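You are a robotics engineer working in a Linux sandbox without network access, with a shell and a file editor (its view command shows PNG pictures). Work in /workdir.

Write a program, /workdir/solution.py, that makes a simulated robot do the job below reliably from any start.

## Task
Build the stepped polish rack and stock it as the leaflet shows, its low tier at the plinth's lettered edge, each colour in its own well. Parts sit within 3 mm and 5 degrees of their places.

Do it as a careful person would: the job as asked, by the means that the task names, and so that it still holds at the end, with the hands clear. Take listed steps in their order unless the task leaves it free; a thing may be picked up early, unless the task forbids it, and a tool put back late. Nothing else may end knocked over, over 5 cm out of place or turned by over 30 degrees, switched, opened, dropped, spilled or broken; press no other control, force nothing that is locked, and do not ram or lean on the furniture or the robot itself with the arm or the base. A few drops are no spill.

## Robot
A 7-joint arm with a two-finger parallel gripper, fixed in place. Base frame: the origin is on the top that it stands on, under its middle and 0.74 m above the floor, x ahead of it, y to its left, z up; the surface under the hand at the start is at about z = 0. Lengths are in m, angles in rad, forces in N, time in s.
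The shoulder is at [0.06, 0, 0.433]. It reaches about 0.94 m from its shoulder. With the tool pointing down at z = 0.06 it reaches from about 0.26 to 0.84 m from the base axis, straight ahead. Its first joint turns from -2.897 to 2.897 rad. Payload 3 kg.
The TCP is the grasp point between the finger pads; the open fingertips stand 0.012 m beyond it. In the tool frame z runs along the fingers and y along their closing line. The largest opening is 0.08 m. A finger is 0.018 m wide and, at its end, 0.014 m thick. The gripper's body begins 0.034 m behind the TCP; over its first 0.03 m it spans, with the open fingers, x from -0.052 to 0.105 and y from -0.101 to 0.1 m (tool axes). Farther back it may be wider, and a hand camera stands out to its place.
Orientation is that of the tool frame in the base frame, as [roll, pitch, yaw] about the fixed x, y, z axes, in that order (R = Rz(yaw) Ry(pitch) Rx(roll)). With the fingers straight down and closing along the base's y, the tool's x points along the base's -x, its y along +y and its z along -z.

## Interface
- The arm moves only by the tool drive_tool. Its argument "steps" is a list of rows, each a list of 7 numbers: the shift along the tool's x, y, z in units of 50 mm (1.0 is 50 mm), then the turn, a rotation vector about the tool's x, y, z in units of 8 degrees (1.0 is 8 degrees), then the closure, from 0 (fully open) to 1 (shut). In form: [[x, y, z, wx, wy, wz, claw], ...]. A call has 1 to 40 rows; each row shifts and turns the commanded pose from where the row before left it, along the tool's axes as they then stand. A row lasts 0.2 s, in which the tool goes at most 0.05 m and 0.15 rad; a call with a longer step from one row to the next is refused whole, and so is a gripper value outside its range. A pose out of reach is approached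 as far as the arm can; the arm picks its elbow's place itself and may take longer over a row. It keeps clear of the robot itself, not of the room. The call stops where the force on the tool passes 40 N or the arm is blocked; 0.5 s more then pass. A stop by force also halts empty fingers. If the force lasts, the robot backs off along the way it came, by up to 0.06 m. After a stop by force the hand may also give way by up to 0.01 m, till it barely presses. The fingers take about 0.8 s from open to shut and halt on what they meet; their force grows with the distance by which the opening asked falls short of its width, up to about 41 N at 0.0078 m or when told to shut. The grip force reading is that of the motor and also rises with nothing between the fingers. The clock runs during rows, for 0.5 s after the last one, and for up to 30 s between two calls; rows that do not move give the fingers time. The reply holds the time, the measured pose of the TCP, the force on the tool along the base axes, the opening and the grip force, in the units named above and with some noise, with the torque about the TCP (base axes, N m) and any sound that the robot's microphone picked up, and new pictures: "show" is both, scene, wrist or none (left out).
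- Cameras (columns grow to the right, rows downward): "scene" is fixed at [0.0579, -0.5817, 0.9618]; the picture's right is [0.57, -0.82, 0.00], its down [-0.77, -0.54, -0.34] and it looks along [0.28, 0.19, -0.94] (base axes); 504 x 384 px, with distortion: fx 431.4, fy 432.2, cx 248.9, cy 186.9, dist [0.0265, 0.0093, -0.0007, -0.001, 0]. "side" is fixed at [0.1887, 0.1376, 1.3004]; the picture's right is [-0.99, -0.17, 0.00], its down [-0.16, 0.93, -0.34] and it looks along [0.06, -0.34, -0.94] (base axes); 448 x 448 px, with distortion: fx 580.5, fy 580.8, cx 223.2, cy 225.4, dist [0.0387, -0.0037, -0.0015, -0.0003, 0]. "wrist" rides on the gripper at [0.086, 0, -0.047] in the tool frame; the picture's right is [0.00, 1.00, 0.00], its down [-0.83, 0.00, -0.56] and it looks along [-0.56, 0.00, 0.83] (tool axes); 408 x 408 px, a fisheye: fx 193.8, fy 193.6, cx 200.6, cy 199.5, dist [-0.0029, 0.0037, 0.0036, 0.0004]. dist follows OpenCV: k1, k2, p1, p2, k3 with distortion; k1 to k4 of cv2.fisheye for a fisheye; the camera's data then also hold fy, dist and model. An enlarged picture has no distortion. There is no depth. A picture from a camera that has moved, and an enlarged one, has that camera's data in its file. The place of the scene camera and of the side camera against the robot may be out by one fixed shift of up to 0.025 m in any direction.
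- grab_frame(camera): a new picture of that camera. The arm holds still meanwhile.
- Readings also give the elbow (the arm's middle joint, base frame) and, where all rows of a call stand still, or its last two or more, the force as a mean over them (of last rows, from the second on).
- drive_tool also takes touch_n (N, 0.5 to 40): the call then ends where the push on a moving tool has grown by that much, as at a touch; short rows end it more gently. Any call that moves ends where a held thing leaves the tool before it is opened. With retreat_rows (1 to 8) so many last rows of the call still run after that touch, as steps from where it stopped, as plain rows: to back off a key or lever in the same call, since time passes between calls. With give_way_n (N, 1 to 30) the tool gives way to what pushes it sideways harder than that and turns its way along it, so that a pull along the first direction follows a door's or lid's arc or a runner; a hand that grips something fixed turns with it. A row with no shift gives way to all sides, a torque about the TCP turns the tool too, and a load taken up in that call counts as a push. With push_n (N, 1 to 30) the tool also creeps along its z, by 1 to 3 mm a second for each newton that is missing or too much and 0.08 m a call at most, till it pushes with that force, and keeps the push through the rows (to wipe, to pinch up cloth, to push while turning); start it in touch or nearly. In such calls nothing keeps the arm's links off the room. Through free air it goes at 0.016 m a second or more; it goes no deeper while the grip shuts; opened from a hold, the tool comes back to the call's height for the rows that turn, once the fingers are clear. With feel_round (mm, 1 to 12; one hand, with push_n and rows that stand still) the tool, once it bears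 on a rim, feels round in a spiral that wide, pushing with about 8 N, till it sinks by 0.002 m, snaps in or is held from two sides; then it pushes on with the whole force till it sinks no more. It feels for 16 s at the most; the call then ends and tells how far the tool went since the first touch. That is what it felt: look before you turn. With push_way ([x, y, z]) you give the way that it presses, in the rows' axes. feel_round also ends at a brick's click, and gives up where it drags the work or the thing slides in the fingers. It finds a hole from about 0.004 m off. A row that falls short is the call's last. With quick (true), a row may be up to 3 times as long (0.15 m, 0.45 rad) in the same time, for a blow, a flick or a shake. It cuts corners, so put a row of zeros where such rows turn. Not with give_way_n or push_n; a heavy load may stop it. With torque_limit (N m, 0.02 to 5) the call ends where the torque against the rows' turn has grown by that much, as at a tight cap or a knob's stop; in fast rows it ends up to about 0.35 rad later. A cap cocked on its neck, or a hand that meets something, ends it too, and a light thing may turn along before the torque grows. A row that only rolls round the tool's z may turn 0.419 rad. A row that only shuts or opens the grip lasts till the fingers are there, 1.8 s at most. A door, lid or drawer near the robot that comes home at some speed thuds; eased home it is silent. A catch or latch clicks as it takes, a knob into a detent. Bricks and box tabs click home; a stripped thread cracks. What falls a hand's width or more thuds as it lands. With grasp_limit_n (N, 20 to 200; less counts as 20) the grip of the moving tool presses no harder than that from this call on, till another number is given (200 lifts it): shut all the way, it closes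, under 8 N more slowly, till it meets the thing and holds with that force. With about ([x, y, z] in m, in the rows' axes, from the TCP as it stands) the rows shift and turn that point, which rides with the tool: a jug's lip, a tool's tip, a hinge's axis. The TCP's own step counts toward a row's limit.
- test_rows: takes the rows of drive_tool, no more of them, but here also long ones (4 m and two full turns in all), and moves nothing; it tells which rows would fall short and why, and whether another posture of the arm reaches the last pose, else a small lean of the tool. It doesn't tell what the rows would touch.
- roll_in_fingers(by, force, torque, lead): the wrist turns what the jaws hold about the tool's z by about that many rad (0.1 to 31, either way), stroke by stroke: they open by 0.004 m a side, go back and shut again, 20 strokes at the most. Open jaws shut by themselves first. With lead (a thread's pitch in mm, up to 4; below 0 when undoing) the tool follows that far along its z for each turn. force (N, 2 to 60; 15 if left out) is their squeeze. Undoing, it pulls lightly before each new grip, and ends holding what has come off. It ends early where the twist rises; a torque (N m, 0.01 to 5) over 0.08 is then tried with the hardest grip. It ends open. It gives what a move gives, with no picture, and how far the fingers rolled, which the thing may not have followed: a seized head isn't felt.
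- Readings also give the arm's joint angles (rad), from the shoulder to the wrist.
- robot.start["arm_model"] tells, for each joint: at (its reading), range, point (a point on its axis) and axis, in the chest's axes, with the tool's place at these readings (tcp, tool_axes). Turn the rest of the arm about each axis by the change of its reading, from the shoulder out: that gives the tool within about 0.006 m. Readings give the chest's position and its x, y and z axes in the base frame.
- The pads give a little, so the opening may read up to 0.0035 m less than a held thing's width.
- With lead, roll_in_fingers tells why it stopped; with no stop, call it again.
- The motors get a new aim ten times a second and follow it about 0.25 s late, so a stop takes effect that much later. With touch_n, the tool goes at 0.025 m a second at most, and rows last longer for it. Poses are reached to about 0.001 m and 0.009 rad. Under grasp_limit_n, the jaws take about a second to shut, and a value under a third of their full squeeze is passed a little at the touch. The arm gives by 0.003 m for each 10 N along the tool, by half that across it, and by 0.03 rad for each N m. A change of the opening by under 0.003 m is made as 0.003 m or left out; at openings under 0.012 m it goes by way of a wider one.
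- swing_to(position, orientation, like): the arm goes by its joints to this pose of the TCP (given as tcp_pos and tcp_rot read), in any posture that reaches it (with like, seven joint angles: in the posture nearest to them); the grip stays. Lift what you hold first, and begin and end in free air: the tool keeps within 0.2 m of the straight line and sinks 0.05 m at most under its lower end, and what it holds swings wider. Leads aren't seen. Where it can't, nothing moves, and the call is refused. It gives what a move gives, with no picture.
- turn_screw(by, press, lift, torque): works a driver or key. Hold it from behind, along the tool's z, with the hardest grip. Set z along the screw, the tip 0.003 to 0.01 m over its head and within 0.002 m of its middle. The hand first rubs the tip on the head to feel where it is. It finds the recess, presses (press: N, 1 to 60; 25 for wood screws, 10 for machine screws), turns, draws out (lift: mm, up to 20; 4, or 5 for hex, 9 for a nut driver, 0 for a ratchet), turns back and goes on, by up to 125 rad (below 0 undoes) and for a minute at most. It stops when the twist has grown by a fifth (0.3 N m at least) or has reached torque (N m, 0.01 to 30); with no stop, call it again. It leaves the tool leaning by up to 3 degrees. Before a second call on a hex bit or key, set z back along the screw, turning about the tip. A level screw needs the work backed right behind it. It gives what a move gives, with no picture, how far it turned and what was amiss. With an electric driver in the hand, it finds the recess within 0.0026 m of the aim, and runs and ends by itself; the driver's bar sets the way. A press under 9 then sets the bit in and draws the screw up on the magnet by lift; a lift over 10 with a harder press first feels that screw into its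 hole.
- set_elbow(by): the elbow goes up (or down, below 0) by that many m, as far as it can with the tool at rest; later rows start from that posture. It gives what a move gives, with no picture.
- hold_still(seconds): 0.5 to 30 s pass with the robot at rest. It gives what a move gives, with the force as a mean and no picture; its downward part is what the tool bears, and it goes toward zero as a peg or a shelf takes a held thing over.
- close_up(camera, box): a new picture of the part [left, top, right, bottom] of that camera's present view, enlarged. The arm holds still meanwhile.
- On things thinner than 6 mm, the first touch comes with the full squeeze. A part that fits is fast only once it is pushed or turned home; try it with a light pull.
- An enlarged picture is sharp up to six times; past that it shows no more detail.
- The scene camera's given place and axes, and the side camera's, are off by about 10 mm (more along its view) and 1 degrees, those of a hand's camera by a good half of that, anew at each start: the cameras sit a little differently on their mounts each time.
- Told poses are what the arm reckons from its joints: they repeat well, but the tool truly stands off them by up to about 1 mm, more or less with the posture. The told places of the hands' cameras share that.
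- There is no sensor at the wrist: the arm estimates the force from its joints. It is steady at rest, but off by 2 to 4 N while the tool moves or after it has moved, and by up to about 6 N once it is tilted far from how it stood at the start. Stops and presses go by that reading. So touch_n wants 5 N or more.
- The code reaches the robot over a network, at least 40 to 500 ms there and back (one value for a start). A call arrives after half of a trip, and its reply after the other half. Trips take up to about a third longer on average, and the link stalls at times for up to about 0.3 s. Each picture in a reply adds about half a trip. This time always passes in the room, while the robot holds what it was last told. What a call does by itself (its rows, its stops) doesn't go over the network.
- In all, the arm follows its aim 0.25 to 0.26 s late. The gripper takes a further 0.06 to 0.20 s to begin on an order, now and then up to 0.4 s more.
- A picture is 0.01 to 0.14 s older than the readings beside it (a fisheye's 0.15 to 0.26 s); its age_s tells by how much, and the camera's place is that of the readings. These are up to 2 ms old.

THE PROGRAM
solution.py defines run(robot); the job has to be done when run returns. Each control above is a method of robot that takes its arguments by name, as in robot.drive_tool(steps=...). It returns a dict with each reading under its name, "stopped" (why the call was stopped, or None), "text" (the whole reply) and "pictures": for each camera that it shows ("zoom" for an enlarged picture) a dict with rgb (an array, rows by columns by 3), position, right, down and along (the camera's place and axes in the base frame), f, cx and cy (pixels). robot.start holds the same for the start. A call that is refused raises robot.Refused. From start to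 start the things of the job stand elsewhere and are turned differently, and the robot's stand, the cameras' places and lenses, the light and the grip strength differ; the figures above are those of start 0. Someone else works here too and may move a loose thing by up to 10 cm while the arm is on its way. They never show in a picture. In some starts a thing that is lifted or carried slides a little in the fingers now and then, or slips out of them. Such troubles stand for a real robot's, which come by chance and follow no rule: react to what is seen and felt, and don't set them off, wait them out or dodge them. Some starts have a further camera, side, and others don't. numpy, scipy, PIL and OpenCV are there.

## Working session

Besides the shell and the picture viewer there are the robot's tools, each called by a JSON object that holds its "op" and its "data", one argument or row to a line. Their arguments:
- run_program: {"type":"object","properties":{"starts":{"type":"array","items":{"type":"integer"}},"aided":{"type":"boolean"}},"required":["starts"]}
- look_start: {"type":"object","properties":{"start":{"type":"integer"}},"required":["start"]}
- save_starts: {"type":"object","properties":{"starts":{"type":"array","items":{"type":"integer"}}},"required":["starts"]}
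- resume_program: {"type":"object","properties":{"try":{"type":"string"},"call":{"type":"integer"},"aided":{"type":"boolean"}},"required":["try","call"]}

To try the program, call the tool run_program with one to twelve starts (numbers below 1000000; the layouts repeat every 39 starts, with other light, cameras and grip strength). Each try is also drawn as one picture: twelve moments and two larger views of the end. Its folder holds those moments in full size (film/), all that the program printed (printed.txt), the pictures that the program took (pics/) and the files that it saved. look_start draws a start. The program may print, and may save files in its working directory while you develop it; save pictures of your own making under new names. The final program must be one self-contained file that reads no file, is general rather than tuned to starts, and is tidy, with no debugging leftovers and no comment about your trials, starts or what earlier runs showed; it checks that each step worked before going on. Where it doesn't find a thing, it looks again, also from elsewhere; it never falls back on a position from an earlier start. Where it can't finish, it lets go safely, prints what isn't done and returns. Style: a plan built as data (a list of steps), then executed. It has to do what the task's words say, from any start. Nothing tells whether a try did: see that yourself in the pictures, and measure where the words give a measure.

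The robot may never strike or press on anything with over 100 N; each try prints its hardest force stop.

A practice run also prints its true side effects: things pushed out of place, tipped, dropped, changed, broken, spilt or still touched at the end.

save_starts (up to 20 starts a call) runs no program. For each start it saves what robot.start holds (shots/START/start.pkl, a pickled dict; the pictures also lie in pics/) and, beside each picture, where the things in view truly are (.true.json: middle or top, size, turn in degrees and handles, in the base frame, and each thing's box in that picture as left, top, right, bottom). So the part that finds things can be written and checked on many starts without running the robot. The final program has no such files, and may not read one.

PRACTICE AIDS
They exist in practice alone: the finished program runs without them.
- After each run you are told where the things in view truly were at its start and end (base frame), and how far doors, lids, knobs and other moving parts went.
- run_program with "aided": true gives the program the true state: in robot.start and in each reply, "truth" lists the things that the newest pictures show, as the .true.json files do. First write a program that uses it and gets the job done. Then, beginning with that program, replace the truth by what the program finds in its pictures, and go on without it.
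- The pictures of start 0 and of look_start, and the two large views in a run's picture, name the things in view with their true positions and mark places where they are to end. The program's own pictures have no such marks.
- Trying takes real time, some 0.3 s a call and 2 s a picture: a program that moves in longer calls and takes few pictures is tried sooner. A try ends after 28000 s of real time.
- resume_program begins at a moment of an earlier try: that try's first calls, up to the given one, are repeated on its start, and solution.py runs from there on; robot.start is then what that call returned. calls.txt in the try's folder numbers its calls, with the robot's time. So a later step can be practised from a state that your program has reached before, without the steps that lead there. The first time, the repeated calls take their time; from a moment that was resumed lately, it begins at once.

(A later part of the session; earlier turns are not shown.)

```bash
cd /workdir; ls; ls src dev runs; wc -l src/*.py; cat src/a_geometry.py src/b_shapes.py
```

```text
dev
pics
runs
shots
solution.py
src
start0
view
dev:
__pycache__
_sol.py
build.py
cal.pkl
devsol.py
dims.py
dims2.py
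lab.py
mont.py
show.py
t1.py
t10.py
t11.py
t12.py
t13.py
t14.py
t15.py
t16.py
t17.py
t18.py
t19.py
t2.py
t3.py
t4.py
t5.py
t6.py
t7.py
t8.py
t9.py
util.py
wrap.py
x0.py

runs:
003_start0
004_start0
005_start0
006_start0
007_start39
008_start10
008_start12
008_start16
008_start2
008_start30
008_start9
009_start0
010_start0

src:
a_geometry.py
b_shapes.py
c_vision.py
d_finding.py
e_arm.py
f_control.py
g_plan.py
h_bench.py
i_routes.py
j_scout.py
k_job.py
   82 src/a_geometry.py
  201 src/b_shapes.py
  243 src/c_vision.py
  121 src/d_finding.py
  229 src/e_arm.py
   85 src/f_control.py
  124 src/g_plan.py
  145 src/h_bench.py
  187 src/i_routes.py
  110 src/j_scout.py
  166 src/k_job.py
 1693 total
import itertools
import math
from dataclasses import dataclass, field, replace

import cv2
import numpy as np
from scipy import ndimage
from scipy.spatial.transform import Rotation

MM = 0.001
DEG = math.pi / 180
EX, EY, EZ = np.eye(3)


# ---------------------------------------------------------------- rigid poses

def shift(x=0.0, y=0.0, z=0.0):
    pose = np.eye(4)
    pose[:3, 3] = x, y, z
    return pose


def turn(rotvec):
    pose = np.eye(4)
    pose[:3, :3] = cv2.Rodrigues(np.asarray(rotvec, float))[0]
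    return pose


def level(x, y, z, yaw):
    return shift(x, y, z) @ turn(EZ * yaw)


def inverse(pose):
    out = np.eye(4)
    out[:3, :3] = pose[:3, :3].T
    out[:3, 3] = -pose[:3, :3].T @ pose[:3, 3]
    return out


def carry(pose, points):
    return np.asarray(points, float) @ pose[:3, :3].T + pose[:3, 3]


def nudge(six):
    """The small motion made of a shift and a rotation vector."""
    return shift(*six[:3]) @ turn(six[3:])


def offset(pose, other):
    """Shift and rotation vector that lead from pose to other, in the axes of pose."""
    step = inverse(pose) @ other
    return np.r_[step[:3, 3], Rotation.from_matrix(step[:3, :3]).as_rotvec()]


def gap(pose, other):
    six = offset(pose, other)
    return np.linalg.norm(six[:3]), np.linalg.norm(six[3:])


def yaw_of(pose):
    return math.atan2(pose[1, 0], pose[0, 0])


def unit(vectors):
    return vectors / (np.linalg.norm(vectors, axis=-1, keepdims=True) + 1e-12)


def dot(a, b):
    return np.sum(a * b, axis=-1)


def heading(angle):
    return np.array([math.cos(angle), math.sin(angle), 0.0])


def wrap(angle):
    return (angle + math.pi) % (2 * math.pi) - math.pi


def box(x, y, z):
    """A box given by its three ranges, as its low and its high corner."""
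    return np.sort(np.array([x, y, z], float).T, axis=0)


# ---------------------------------------------------------------- the parts

class Shape:
    """A thing in its own axes: boxes that enclose it, boxes that block the view, the edges it is known by,
    the ways it usually rests, and the further ways it may lie after a fall."""

    def __init__(self, name, solids, screens=None):
        self.name = name
        self.solids = solids
        self.screens = solids if screens is None else screens
        self.samples = np.zeros((0, 16))
        self.patches = []
        self.rests, self.falls = [np.eye(4)], []
        self.corners = np.array([corner for solid in solids for corner in itertools.product(*solid.T)])
        self.middle = (self.corners.min(0) + self.corners.max(0)) / 2

    def underside(self, pose):
        return carry(pose, self.corners)[:, 2].min()

    def lowered(self, pose, floor=0.0):
        """The pose moved up or down till the shape just touches a floor."""
        return shift(z=floor - self.underside(pose)) @ pose

    def patch(self, points, tone, weight):
        """Points that show this tone, or with a weight below zero, that lie beside the thing and don't."""
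        self.patches += [(np.array(point, float), tone, weight / len(points)) for point in points]

    def _add(self, points, tangents, outward=0.0, bright=0.0, radius=0.0, weight=1.0, rounded=0.0, tinted=0.0):
        rows = np.zeros((len(points), 16))
        rows[:, 0:3], rows[:, 3:6], rows[:, 6:9], rows[:, 9:12] = points, tangents, outward, bright
        rows[:, 12:] = radius, weight, rounded, tinted
        self.samples = np.vstack([self.samples, rows])

    def line(self, start, end, spacing=2.5 * MM, **kind):
        start, end = np.array(start, float), np.array(end, float)
        count = max(2, round(np.linalg.norm(end - start) / spacing))
        shares = (np.arange(count)[:, None] + 0.5) / count
        self._add(start + shares * (end - start), unit(end - start), **kind)

    def rectangle(self, x, y, z, brighter=0.0, spacing=2.5 * MM, weight=1.0):
        """A level rectangle that is brighter inside (1), outside (-1) or either (0)."""
        for side, sign in ((0, 1), (1, -1)):
            self.line((x[0], y[side], z), (x[1], y[side], z), spacing, bright=EY * sign * brighter, weight=weight)
            self.line((x[side], y[0], z), (x[side], y[1], z), spacing, bright=EX * sign * brighter, weight=weight)

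    def ring(self, centre, radius, count, brighter=0.0, **kind):
        angles = (np.arange(count) + 0.5) * 2 * math.pi / count
        spokes = np.c_[np.cos(angles), np.sin(angles), np.zeros(count)]
        self._add(np.array(centre) + radius * spokes, np.cross(EZ, spokes), bright=-brighter * spokes, **kind)

    def tube(self, start, end, radius, spacing=2.5 * MM, **kind):
        """The two outlines of a cylinder."""
        for flank in (1.0, -1.0):
            self.line(start, end, spacing, radius=radius, rounded=flank, **kind)

    def bevel(self, start, end, face, other, radius, **kind):
        """An eased edge between two faces with these normals."""
        corner = np.array(face, float) + other
        self.line(start - radius * corner, end - radius * corner, outward=unit(corner), radius=radius, **kind)

    def edges(self, eye):
        """Points, tangents, brighter sides, weights and tint flags of the edges as seen from eye."""
        rows = self.samples
        centres, tangents, outward = rows[:, 0:3], rows[:, 3:6], rows[:, 6:9]
        radius, weight, flank = rows[:, 12:13], rows[:, 13], rows[:, 14:15]
        sideways = unit(np.cross(tangents, centres - eye))
        facing = dot(sideways, outward)[:, None]
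        crease = (flank == 0) & (radius > 0) & (np.abs(facing) < math.sqrt(0.5))
        normal = np.where(crease, outward, sideways * np.where(flank == 0, np.sign(facing), flank))
        weight = np.where(crease[:, 0], 0.15 * weight, weight)
        return centres + radius * normal, tangents, rows[:, 9:12], weight, rows[:, 15] > 0


# The kit's measures. Each part has its origin in the middle of its foot, x along the rack and y towards its back.
PLINTH_X, PLINTH_Y, PLINTH_TOP = 106 * MM, 86 * MM, 19 * MM
SIDE_X, SLOT_X, SLOT_Y, SLOT_DEPTH = 85 * MM, 5.5 * MM, 75.5 * MM, 12 * MM
SIDE_HALF, STEP_RUN, STEP_TOPS = 5 * MM, 50 * MM, (34 * MM, 69 * MM, 104 * MM)
PIN_RADIUS, PIN_HEIGHT = 3 * MM, 12 * MM
TIER_X, TIER_Y, TIER_TOP = 100 * MM, 23.5 * MM, 15 * MM
LEG_X, LEG_Y, LEG_DEPTH = 70 * MM, -16 * MM, 10 * MM
WELL_X, WELL_Y, WELL_RADIUS, WELL_DEPTH = 47 * MM, 4 * MM, 14.6 * MM, 10 * MM
BAR_HEIGHT, BAR_RADIUS = 34.5 * MM, 2.4 * MM
BOTTLE_RADIUS, CAP_RADIUS, CAP_FOOT, CAP_TOP = 14 * MM, 7.5 * MM, 42 * MM, 68 * MM
TRAY_FLOOR = 8 * MM
LEAFLET_HALF, LEAFLET_LENGTH, LEAFLET_SLOPE = 0.21, 0.31, 60 * DEG


def slab(x, y, z):
    return box((-x, x), (-y, y), z)


def circle(radius, z, count):
    return np.array([radius * heading(2 * math.pi * k / count) + z * EZ for k in range(count)])


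def plinth_shape():
    shape = Shape("plinth", [slab(PLINTH_X, PLINTH_Y, (0, PLINTH_TOP))])
    shape.rectangle((-PLINTH_X, PLINTH_X), (-PLINTH_Y, PLINTH_Y), PLINTH_TOP, weight=0.5)
    for x in (-SIDE_X, SIDE_X):
        shape.rectangle((x - SLOT_X, x + SLOT_X), (-SLOT_Y, SLOT_Y), PLINTH_TOP, brighter=-1)
    return shape


def pin_foot(step):
    return np.array([0, (step - 1) * STEP_RUN, STEP_TOPS[step]])


def side_shape():
    back, eased = 1.5 * STEP_RUN, 0.7 * MM
    boards = [box((-SIDE_HALF, SIDE_HALF), ((k - 1.5) * STEP_RUN, back), (0, top)) for k, top in enumerate(STEP_TOPS)]
    pins = [slab(PIN_RADIUS, PIN_RADIUS, (0, PIN_HEIGHT)) + pin_foot(k) for k in range(3)]
    shape = Shape("side", boards + pins, boards)
    corners = [(-back, 0.012, -EY)]
    for k, top in enumerate(STEP_TOPS):
        corners += [((k - 1.5) * STEP_RUN, top, EZ), ((k - 0.5) * STEP_RUN, top, -EY if k < 2 else EY)]
        shape.tube(pin_foot(k) + EZ * MM, pin_foot(k) + EZ * 10 * MM, PIN_RADIUS, spacing=1.5 * MM, tinted=1)
        nose = np.array([0, (k - 1.5) * STEP_RUN, top])
        shape.bevel(nose - 4 * MM * EX, nose + 4 * MM * EX, EZ, -EY, eased, spacing=1.5 * MM)
    corners.append((back, 0.004, EY))
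    for (y0, z0, face), (y1, z1, _) in zip(corners, corners[1:]):
        for sign in (1, -1):
            start, end = np.array([[sign * SIDE_HALF, y0, z0], [sign * SIDE_HALF, y1, z1]])
            trim = 2 * MM * unit(end - start)
            shape.bevel(start + trim, end - trim, sign * EX, face, eased)
    for sign in (1, -1):
        start, end = np.array([[sign * SIDE_HALF, y, 0] for y in (0.002 - back, back - 0.002)])
        shape.bevel(start, end, sign * EX, -EZ, eased, spacing=4 * MM, weight=0.6)
    crest = np.array([0, back, STEP_TOPS[2]])
    shape.bevel(crest - 4 * MM * EX, crest + 4 * MM * EX, EZ, EY, eased, spacing=1.5 * MM)
    shape.patch([pin_foot(k) + y * EY for k in range(3) for y in (-0.017, 0.017)], "wood", 0.4)
    shape.patch([(0, y, 0.01) for y in (-0.068, -0.05, 0.05, 0.068)], "wood", 0.3)
    shape.patch([(x, y, 0.01) for x in (-0.014, 0.014) for y in (-0.085, -0.06, 0.085)], "wood", -0.4)
    shape.falls = [shape.lowered(turn(EY * angle * DEG)) for angle in (90, -90)]
    return shape


def tier_shape():
    shape = Shape("tier", [slab(TIER_X, TIER_Y, (0, TIER_TOP))])
    shape.rectangle((-TIER_X, TIER_X), (-TIER_Y, TIER_Y), TIER_TOP, brighter=1)
    for sign in (1, -1):
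        shape.ring((sign * SIDE_X, 0, TIER_TOP), 3.5 * MM, 16, brighter=-1)
        shape.ring((sign * LEG_X, LEG_Y, TIER_TOP), 2.9 * MM, 16, brighter=-1)
    for x in (-WELL_X, 0, WELL_X):
        shape.ring((x, WELL_Y, TIER_TOP), WELL_RADIUS, 32, brighter=-1)
    shape.rectangle((-TIER_X, TIER_X), (-TIER_Y, TIER_Y), 0, spacing=4 * MM, weight=0.3)
    for x in (-SIDE_X, SIDE_X):
        shape.ring((x, 0, 0), 3.5 * MM, 16, brighter=-1, weight=0.3)
    shape.falls = [shape.lowered(turn(EX * angle * DEG)) for angle in (180, 90, -90)]
    return shape


def rail_shape():
    bar = slab(LEG_X + BAR_RADIUS, BAR_RADIUS, (BAR_HEIGHT - BAR_RADIUS, BAR_HEIGHT + BAR_RADIUS))
    legs = [slab(BAR_RADIUS, BAR_RADIUS, (0, BAR_HEIGHT)) + x * EX for x in (-LEG_X, LEG_X)]
    shape = Shape("rail", [bar] + legs, [])
    shape.tube((7 * MM - LEG_X, 0, BAR_HEIGHT), (LEG_X - 7 * MM, 0, BAR_HEIGHT), BAR_RADIUS, tinted=1)
    for x in (-LEG_X, LEG_X):
        shape.tube((x, 0, 12 * MM), (x, 0, 28 * MM), BAR_RADIUS, spacing=1.5 * MM, tinted=1)
    along = np.linspace(4 * MM - LEG_X, LEG_X - 4 * MM, 12)
    shape.patch([(x, 0, BAR_HEIGHT) for x in along], "brass", 1.0)
    shape.patch([(x, y, BAR_HEIGHT) for x in along[1::2] for y in (-0.009, 0.009)], "brass", -1.0)
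    shape.falls = [shape.lowered(turn(EX * 90 * DEG))]
    return shape


def bottle_shape():
    def boxes(share):
        return [slab(share * BOTTLE_RADIUS, share * BOTTLE_RADIUS, (0, CAP_FOOT)),
                slab(share * CAP_RADIUS, share * CAP_RADIUS, (CAP_FOOT, CAP_TOP))]

    shape = Shape("bottle", boxes(0.95), boxes(0.72))
    shape.tube((0, 0, 4 * MM), (0, 0, 34 * MM), BOTTLE_RADIUS, spacing=1.5 * MM)
    shape.tube((0, 0, CAP_FOOT + 2 * MM), (0, 0, CAP_TOP - 2 * MM), CAP_RADIUS, spacing=1.5 * MM)
    shape.ring((0, 0, CAP_TOP), 5.8 * MM, 24)
    shape.patch(np.vstack([circle(0.010, 0.01, 6), circle(0.010, 0.03, 6)]), "polish", 1.0)
    shape.patch(np.vstack([circle(0.022, 0.01, 8), circle(0.022, 0.03, 8)]), "polish", -1.0)
    shape.patch(np.vstack([circle(0.005, 0.05, 4), circle(0.005, 0.058, 4)]), "white", 0.25)
    shape.corners = np.vstack([circle(BOTTLE_RADIUS, 0, 24), circle(BOTTLE_RADIUS, CAP_FOOT, 24), circle(CAP_RADIUS, CAP_TOP, 24)])
    shape.rests.append(shape.lowered(turn(EX * 90 * DEG)))
    return shape


def leaflet_shape():
    half, length = LEAFLET_HALF, LEAFLET_LENGTH
    shape = Shape("leaflet", [box((-half, half), (0, length), (-0.01, 0))])
    shape.line((-half, 0, 0), (half, 0, 0), 4 * MM, bright=EY)
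    for sign in (1, -1):
        shape.line((sign * half, 0, 0), (sign * half, 0.6 * length, 0), 6 * MM, bright=-sign * EX)
    across = np.linspace(0.008 - half, half - 0.008, 8)
    shape.patch([(x, y, 0) for x in across for y in (0.008, 0.12)], "white", 0.4)
    shape.patch([(x, -0.016, 0) for x in across] + [(x, 0.01, 0) for x in across[[0, -1]] * 1.12], "white", -0.4)
    shape.corners = shape.corners * (1, 1, 0)
    shape.rests = [turn(EX * LEAFLET_SLOPE)]
    return shape


PLINTH, SIDE, TIER, RAIL, BOTTLE = plinth_shape(), side_shape(), tier_shape(), rail_shape(), bottle_shape()
LEAFLET = leaflet_shape()
HOLDER = Shape("holder", [slab(0.01, 0.05, (0, 0.015))])
```

```bash
cd /workdir; cat src/c_vision.py src/d_finding.py
```

```text
# ---------------------------------------------------------------- pictures

MOUNT = shift(0.0858, 0, -0.0474) @ np.array(
    [[0, -0.8271, -0.5620, 0], [1, 0, 0, 0], [0, -0.5620, 0.8271, 0], [0, 0, 0, 1]])


def hand_outline(opening):
    """Boxes in the tool's axes that hide things from the hand camera."""
    boxes = [box((-0.04, 0.0185), (-0.11, 0.11), (-0.1, -0.034))]
    for sign in (1, -1):
        inner = opening / 2 - 0.002
        boxes.append(box((-0.011, 0.011), (sign * inner, sign * (inner + 0.018)), (-0.012, 0.014)))
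        boxes.append(box((-0.012, 0.012), (sign * (inner + 0.002), sign * (inner + 0.024)), (-0.022, -0.006)))
        boxes.append(box((-0.013, 0.013), (sign * (inner + 0.002), sign * (inner + 0.03)), (-0.05, -0.016)))
    return boxes


def hidden(points, eye, boxes, slack=0.0):
    """Which points lie behind any of the boxes, as seen from eye."""
    if not len(boxes) or not len(points):
        return np.zeros(len(points), bool)
    boxes = np.array(boxes)
    way = points - eye
    way = np.where(np.abs(way) < 1e-9, 1e-9, way)[:, None]
    low, high = (boxes[:, 0] + slack - eye) / way, (boxes[:, 1] - slack - eye) / way
    enter, leave = np.minimum(low, high).max(2), np.maximum(low, high).min(2)
    return ((enter < leave) & (enter < 1) & (leave > 0)).any(1)


class View:
    """One picture of the hand camera; mount is the shared correction of that camera's told pose."""

    def __init__(self, picture, opening, mount):
        axes = np.array([picture["right"], picture["down"], picture["along"]], float).T
        left, _, right = np.linalg.svd(axes)
        self.told = shift(*picture["position"])
        self.told[:3, :3] = left @ right
        self.tool = self.told @ inverse(MOUNT)
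        self.mount = mount
        self.sag = np.eye(4)
        self.rgb = np.asarray(picture["rgb"])
        self.image = self.rgb.astype(np.float32)
        self.size = np.array(self.rgb.shape[1::-1])
        self.focal = np.array([picture["f"], picture.get("fy", picture["f"])], float)
        self.centre = np.array([picture["cx"], picture["cy"]], float) - 0.5
        self.bend = np.array(picture["dist"], float) if picture.get("model") == "fisheye" else None
        self.screens = [(self.tool, hand_outline(opening), 0.0)]

    @property
    def pose(self):
        return self.told @ self.sag @ self.mount.pose

    def _spread(self, angle):
        return 1 + np.polyval(np.r_[self.bend[::-1], 0], angle ** 2)

    def pixels(self, points):
        local = carry(inverse(self.pose), points)
        if self.bend is None:
            flat = local[..., :2] / np.maximum(local[..., 2:], 1e-6)
        else:
            across = np.linalg.norm(local[..., :2], axis=-1, keepdims=True) + 1e-12
            angle = np.arctan2(across, local[..., 2:])
            flat = local[..., :2] / across * angle * self._spread(np.minimum(angle, 1.3))
        return flat * self.focal + self.centre

    def rays(self, pixels):
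        """Unit directions in the camera's axes."""
        flat = (np.asarray(pixels, float) - self.centre) / self.focal
        if self.bend is None:
            return unit(np.concatenate([flat, np.ones_like(flat[..., :1])], -1))
        spread = np.linalg.norm(flat, axis=-1, keepdims=True) + 1e-12
        angle = spread
        for _ in range(5):
            angle = spread / self._spread(angle)
        return np.concatenate([flat / spread * np.sin(angle), np.cos(angle)], -1)

    def framed(self, pixels, border=3):
        inside = ((pixels > border) & (pixels < self.size - 1 - border)).all(-1)
        if self.bend is not None:
            inside &= np.linalg.norm(pixels - self.centre, axis=-1) < 0.515 * self.size[0] - border
        return inside

    def sees(self, points, bodies=()):
        """Which points are in the picture and hidden neither by the hand nor by the bodies."""
        seen = self.framed(self.pixels(points))
        eye = self.pose[:3, 3]
        for pose, boxes, slack in self.screens + [(b.pose, b.shape.screens, 0.5 * MM) for b in bodies]:
            back = inverse(pose)
            seen[seen] = ~hidden(carry(back, points[seen]), carry(back, eye), boxes, slack)
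        return seen

    def colours(self, pixels):
        flat = pixels.reshape(-1, 2).astype(np.float32)
        padded = np.resize(flat, (-(-len(flat) // 512), 512, 2))
        found = cv2.remap(self.image, padded, None, cv2.INTER_LINEAR, borderMode=cv2.BORDER_REPLICATE)
        return found.reshape(-1, 3)[:len(flat)].reshape(*pixels.shape[:-1], 3)


# ---------------------------------------------------------------- fitting edges

@dataclass(eq=False)
class Body:
    shape: Shape
    pose: np.ndarray
    colour: str = ""
    support: float = 0.0
    evidence: float = 0.0
    views: tuple = ()
    astray: bool = False

    @property
    def place(self):
        return carry(self.pose, self.shape.middle)


@dataclass(eq=False)
class Freedom:
    """Bodies that move as one about a frame, and how far (six deviations in its axes) they may."""
    bodies: list
    frame: np.ndarray
    spread: np.ndarray
    moved: np.ndarray = field(default_factory=lambda: np.zeros(6))


def trace(view, body, scene, reach):
    """Looks for the body's edges within reach (m) of where they should be in the view."""
    eye = view.pose[:3, 3]
    points, tangents, bright, weight, tinted = body.shape.edges(carry(inverse(body.pose), eye))
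    points, tangents, bright = carry(body.pose, points), tangents @ body.pose[:3, :3].T, bright @ body.pose[:3, :3].T
    sight = unit(points - eye)
    keep = view.sees(points, scene) & (np.abs(dot(sight, tangents)) < 0.985)
    if keep.sum() < 3:
        return None
    points, tangents, bright, weight, tinted, sight = (a[keep] for a in (points, tangents, bright, weight, tinted, sight))
    at = view.pixels(points)
    along = unit(view.pixels(points + 0.1 * MM * tangents) - at)
    across = along[:, ::-1] * (1, -1)
    scale = np.abs(dot(view.pixels(points + 0.1 * MM * unit(np.cross(sight, tangents))) - at, across)) / (0.1 * MM)
    polarity = np.sign(dot(view.pixels(points + 0.1 * MM * bright) - at, across))
    window = np.clip(reach * scale, 1.5, 30)
    steps = np.arange(-math.ceil(window.max()) - 4, math.ceil(window.max()) + 4.1, 0.5)
    spots = at[:, None] + steps[:, None] * across[:, None]
    stride = np.clip(0.5 * MM * scale, 0.6, 2.5)[:, None, None] * along[:, None]
    profile = sum(view.colours(spots + k * stride) for k in (-1, 0, 1)) / 3
    slope = 2 * ndimage.gaussian_filter1d(profile, 1.8, axis=1, order=1, mode="nearest")
    middle = np.abs(steps) <= 3
    slope /= profile[:, middle].mean((1, 2))[:, None, None] + 15
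    tint = np.linalg.norm(slope - slope.mean(2, keepdims=True), axis=2)
    light = slope.mean(2) * polarity[:, None]
    strength = np.where(polarity[:, None] != 0, light, np.hypot(slope.mean(2), 1.5 * tint))
    strength = np.where(tinted[:, None], np.hypot(0.25 * slope.mean(2), 2 * tint), strength)
    peaks = (strength >= np.roll(strength, 1, 1)) & (strength > np.roll(strength, -1, 1))
    peaks &= (np.abs(steps) <= window[:, None]) & view.framed(spots, 1)
    merit = peaks * np.maximum(strength, 0) ** 0.7 * np.exp(-0.7 * (steps / window[:, None]) ** 2)
    rows, best = np.arange(len(points)), np.clip(merit.argmax(1), 1, len(steps) - 2)
    before, top, after = (strength[rows, best + k] for k in (-1, 0, 1))
    found = steps[best] + 0.25 * (before - after) / np.minimum(before - 2 * top + after, -1e-9)
    clear = np.clip((top - 0.012) / 0.05, 0, 1) * (merit.max(1) > 0)
    found = np.where(clear > 0, found, 0.0)
    planes = unit(np.cross(view.rays(at + found[:, None] * across) @ view.pose[:3, :3].T, tangents))
    return dict(points=points, planes=planes, miss=dot(planes, points - eye), scale=scale,
                weight=weight, clear=clear, at=at, found=at + found[:, None] * across, keep=keep)


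def _lever(edges, frame):
    """How the misses change as the points make a small motion in the axes of frame."""
    moment = np.cross(edges["points"] - frame[:3, 3], edges["planes"])
    return np.c_[edges["planes"] @ frame[:3, :3], moment @ frame[:3, :3]]


def fit(freedoms, views, scene=(), reaches=(4, 2.5, 1.5, 1, 0.7), mount=None):
    """Moves the bodies till their edges lie on those in the views; with mount, calibrates the camera too."""
    moving = [b for f in freedoms for b in f.bodies]
    scene = moving + [b for b in scene if b not in moving]
    stations = []
    if mount is not None:
        for view in views:
            if not any(gap(view.told, group[0].told)[0] < MM for group in stations):
                stations.append([v for v in views if gap(view.told, v.told)[0] < MM])
    size = 6 * (len(freedoms) + (len(stations) + 1 if mount is not None else 0))
    for reach in np.array(reaches) * MM:
        traced = [(i, b, v, trace(v, b, scene, reach)) for i, f in enumerate(freedoms) for b in f.bodies for v in views]
        traced = [t for t in traced if t[3] is not None]
        if not traced:
            break
        levers = []
        for i, _, view, edges in traced:
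            lever = np.zeros((len(edges["miss"]), size))
            lever[:, 6 * i:6 * i + 6] = _lever(edges, freedoms[i].frame)
            if mount is not None:
                k = len(freedoms) + next(k for k, group in enumerate(stations) if view in group)
                lever[:, 6 * k:6 * k + 6] = lever[:, -6:] = -_lever(edges, view.pose)
            levers.append(lever)
        lever = np.vstack(levers)
        miss, scale, weight, clear = (np.concatenate([t[3][key] for t in traced]) for key in ("miss", "scale", "weight", "clear"))
        noise = np.hypot(0.3 / scale, 0.06 * MM)
        spread, moved = [f.spread for f in freedoms], [f.moved for f in freedoms]
        if mount is not None:
            spread += [STATION_SPREAD] * len(stations) + [MOUNT_SPREAD]
            moved += [offset(np.eye(4), group[0].sag) for group in stations] + [offset(np.eye(4), mount.pose)]
        stiffness, moved = np.concatenate(spread) ** -2.0, np.concatenate(moved)
        step = np.zeros(size)
        for tolerance in (0.7, 0.45, 0.3, 0.2, 0.2):
            width = np.maximum(tolerance * reach, 1.5 * noise)
            trust = 0.15 * weight * clear / noise ** 2 / (1 + ((miss + lever @ step) / width) ** 2) ** 2
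            weighted = lever.T * trust
            step = -np.linalg.solve(weighted @ lever + np.diag(stiffness), weighted @ miss + stiffness * moved)
        steps = step.reshape(-1, 6)
        for freedom, six in zip(freedoms, steps):
            motion = freedom.frame @ nudge(six) @ inverse(freedom.frame)
            freedom.frame, freedom.moved = motion @ freedom.frame, freedom.moved + six
            for body in freedom.bodies:
                body.pose = motion @ body.pose
        if mount is not None:
            mount.pose = mount.pose @ nudge(steps[-1])
            for group, six in zip(stations, steps[len(freedoms):]):
                for view in group:
                    view.sag = view.sag @ nudge(six)
    for body in moving:
        judge(body, views, scene)


def judge(body, views, scene):
    """Notes on the body how many edge samples should show, and the share of them that do."""
    hits = total = 0.0
    for view in views:
        edges = trace(view, body, scene, 1.5 * MM)
        if edges is not None:
            close = np.abs(edges["miss"]) < np.maximum(0.5 * MM, 0.7 / edges["scale"])
            hits += np.sum(edges["weight"] * close * (edges["clear"] > 0.15))
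            total += np.sum(edges["weight"])
    body.support, body.evidence = hits / (total + 3), total


def spread(shifts, turns):
    """Six deviations from shifts in mm and turns in degrees."""
    return np.r_[np.broadcast_to(shifts, 3) * MM, np.broadcast_to(turns, 3) * DEG]


STATION_SPREAD = spread(0.4, 0.06)
MOUNT_SPREAD = spread((5, 5, 9), 0.6)


# ---------------------------------------------------------------- finding things

# Tones by hue and its leeway (degrees), range of saturation, and range of log brightness against a tier's white.
TONES = {"red": (31, 11, (0.5, 9), (-9, 9)), "orange": (55, 8, (0.58, 9), (-9, 9)), "yellow": (83, 9, (0.46, 9), (-9, 9)),
         "green": (157, 22, (0.25, 9), (-9, 9)), "teal": (-154, 18, (0.28, 9), (-9, 9)), "blue": (-108, 15, (0.47, 9), (-9, 9)),
         "purple": (-59, 18, (0.28, 9), (-9, 9)), "pink": (3, 18, (0.17, 0.5), (-0.85, 9)), "black": (0, 999, (-9, 0.25), (-9, -1.2)),
         "wood": (68, 14, (0.22, 9), (-9, 9)), "brass": (75, 14, (0.2, 9), (-0.9, 9)), "white": (0, 999, (-9, 0.17), (-0.6, 9))}
CELL = 2.5 * MM


def tone_of(rgb, name):
    """How well colours, with white at one, match a tone: from 0 to 1."""
    def within(value, limits, softness):
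        return np.clip(0.5 + np.minimum(value - limits[0], limits[1] - value) / softness, 0, 1)

    hue, leeway, saturation, brightness = TONES[name]
    red, green, blue = np.moveaxis(np.log(rgb + 0.03), -1, 0)
    a, b = (red - green) / math.sqrt(2), (red + green - 2 * blue) / math.sqrt(6)
    return (within(wrap(np.arctan2(b, a) - hue * DEG) / DEG, (-leeway, leeway), 8) * within(np.hypot(a, b), saturation, 0.14)
            * within((red + green + blue) / 3, brightness, 0.35))


class Chart:
    """Views laid over one another on level planes, in a square of cells round a centre."""

    def __init__(self, views, centre, reach, white):
        self.views, self.white = views, np.float32(white)
        self.corner = np.asarray(centre[:2]) - reach
        self.count = int(2 * reach / CELL)
        self.layers, self.tones = {}, {}
        self.masks = []
        for view in views:
            pixels = np.stack(np.meshgrid(*(np.arange(1.5, side, 4) for side in view.size)), -1)
            clear = view.sees(carry(view.pose, view.rays(pixels.reshape(-1, 2)))).reshape(pixels.shape[:2])
            clear = ndimage.binary_erosion(clear, border_value=1).astype(np.float32)
            self.masks.append(cv2.resize(clear, tuple(view.size)))

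    def layer(self, z):
        """The views' colours and shares at this height, and the mean maps of their edges."""
        if z not in self.layers:
            steps = np.arange(self.count) * CELL
            points = np.stack(np.meshgrid(self.corner[0] + steps, self.corner[1] + steps, [z], indexing="ij"), -1)[:, :, 0]
            colours, shares, edges = [], [], []
            for view, mask in zip(self.views, self.masks):
                pixels = view.pixels(points).astype(np.float32)
                sight = view.pose[:3, 3] - points
                sharpness = np.minimum(view.focal[0] * CELL * sight[..., 2] / dot(sight, sight), 1.5).astype(np.float32)
                shares.append(cv2.remap(mask, pixels, None, cv2.INTER_LINEAR) * sharpness ** 2)
                smooth = cv2.GaussianBlur(view.image, (0, 0), max(0.3, 0.3 * view.focal[0] * CELL / sight[0, 0, 2]))
                colours.append(cv2.remap(smooth, pixels, None, cv2.INTER_LINEAR) / self.white)
                logs = cv2.GaussianBlur(np.log(colours[-1] + 0.1), (0, 0), 0.6)
                gx, gy = np.gradient(logs, axis=(0, 1))
                lx, ly = gx.mean(2), gy.mean(2)
                xx, yy, xy = (gx * gx).mean(2), (gy * gy).mean(2), (gx * gy).mean(2)
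                size, energy = np.sqrt(lx * lx + ly * ly + 0.1 ** 2), xx + yy + 0.05 ** 2
                edges.append(np.array([lx / size, ly / size, (xx - yy) / energy, 2 * xy / energy]))
            shares = np.array(shares) / (sum(shares) + 0.1)
            self.layers[z] = colours, shares, sum(s * e for s, e in zip(shares, edges))
        return self.layers[z]

    def tone(self, z, name):
        if (z, name) not in self.tones:
            colours, shares, _ = self.layer(z)
            self.tones[z, name] = sum(s * tone_of(c, name) for c, s in zip(colours, shares)).astype(np.float32)
        return self.tones[z, name]

    def sweep(self, shape, rest, colour, count):
        """The count likeliest poses of a shape that rests in this way, with their scores."""
        def height(point):
            return round((point[2] + TRAY_FLOOR / 2) / 0.004) * 0.004

        above = carry(inverse(rest), EZ * 10)
        points, tangents, bright, weight, _ = shape.edges(above)
        keep = np.flatnonzero((np.abs(tangents @ rest[2, :3]) < 0.1) & ~hidden(points, above, shape.screens, 0.5 * MM))
        keep = keep[::max(1, len(keep) // 50)]
        worth = (0.3 if shape is BOTTLE else 0.6 if shape.patches else 1.0) * weight[keep] / weight[keep].sum()
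        points, tangents, bright = carry(rest, points[keep]), tangents[keep] @ rest[:3, :3].T, bright[keep] @ rest[:3, :3].T
        patches = [(carry(rest, point), colour if tone == "polish" else tone, w) for point, tone, w in shape.patches]
        patches = [(point, self.tone(height(np.maximum(point, 0)), tone), w) for point, tone, w in patches]
        radius = np.linalg.norm(carry(rest, shape.corners)[:, :2], axis=1).max()
        yaws = [0.0] if radius < 0.02 else np.linspace(0, 2 * math.pi, int(2 * math.pi * radius / 0.006), endpoint=False)
        best, best_yaw = np.zeros((2, self.count, self.count), np.float32)
        for yaw in yaws:
            spun = turn(EZ * yaw)[:3, :3]
            terms = list(patches)
            for point, tangent, lit, w in zip(points, tangents @ spun.T, bright @ spun.T, worth):
                maps = self.layer(height(point))[2]
                if lit.any():
                    terms += [(point, maps[0], w * lit[0]), (point, maps[1], w * lit[1])]
                else:
                    terms += [(point, maps[2], w * (tangent[1] ** 2 - tangent[0] ** 2)), (point, maps[3], -2 * w * tangent[0] * tangent[1])]
            score = np.zeros_like(best)
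            for point, chart, w in terms:
                i, j = np.clip(np.round(spun[:2] @ point / CELL).astype(int), 1 - self.count, self.count - 1)
                part = score[max(0, -i):self.count - max(0, i), max(0, -j):self.count - max(0, j)]
                cv2.scaleAdd(chart[max(0, i):self.count + min(0, i), max(0, j):self.count + min(0, j)], float(w), part, part)
            best_yaw[score > best] = yaw
            best = np.maximum(best, score)
        peaks = np.argwhere((best == ndimage.maximum_filter(best, 13)) & (best > 0.1))
        peaks = sorted(map(tuple, peaks), key=lambda peak: -best[peak])[:count]
        return [(level(*(self.corner + np.array(peak) * CELL), 0, best_yaw[peak]) @ rest, float(best[peak])) for peak in peaks]


def upright(body, shifts, turns):
    """Lets a body move about the upright axes through its middle."""
    return Freedom([body], shift(*body.place), spread(shifts, turns))


def overlap(body, other):
    mine, theirs = (Solids([(b.pose, b.shape.solids)]) for b in (body, other))
    return mine.gap_to(theirs, np.eye(4)) < -5 * MM


def colour_share(bottle, views, scene, white):
    """How much of what shows of a bottle's belly has its colour."""
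    points = carry(bottle.pose, np.vstack([circle(0.0105, z, 12) for z in (0.012, 0.026)]))
    screens = [b for b in scene if b is not bottle] + [Body(Shape("cap", BOTTLE.screens[1:]), bottle.pose)]
    shown = np.vstack([view.colours(view.pixels(points))[view.sees(points, screens)] for view in views])
    return tone_of(shown / white, bottle.colour).sum() / (len(shown) + 1)
```

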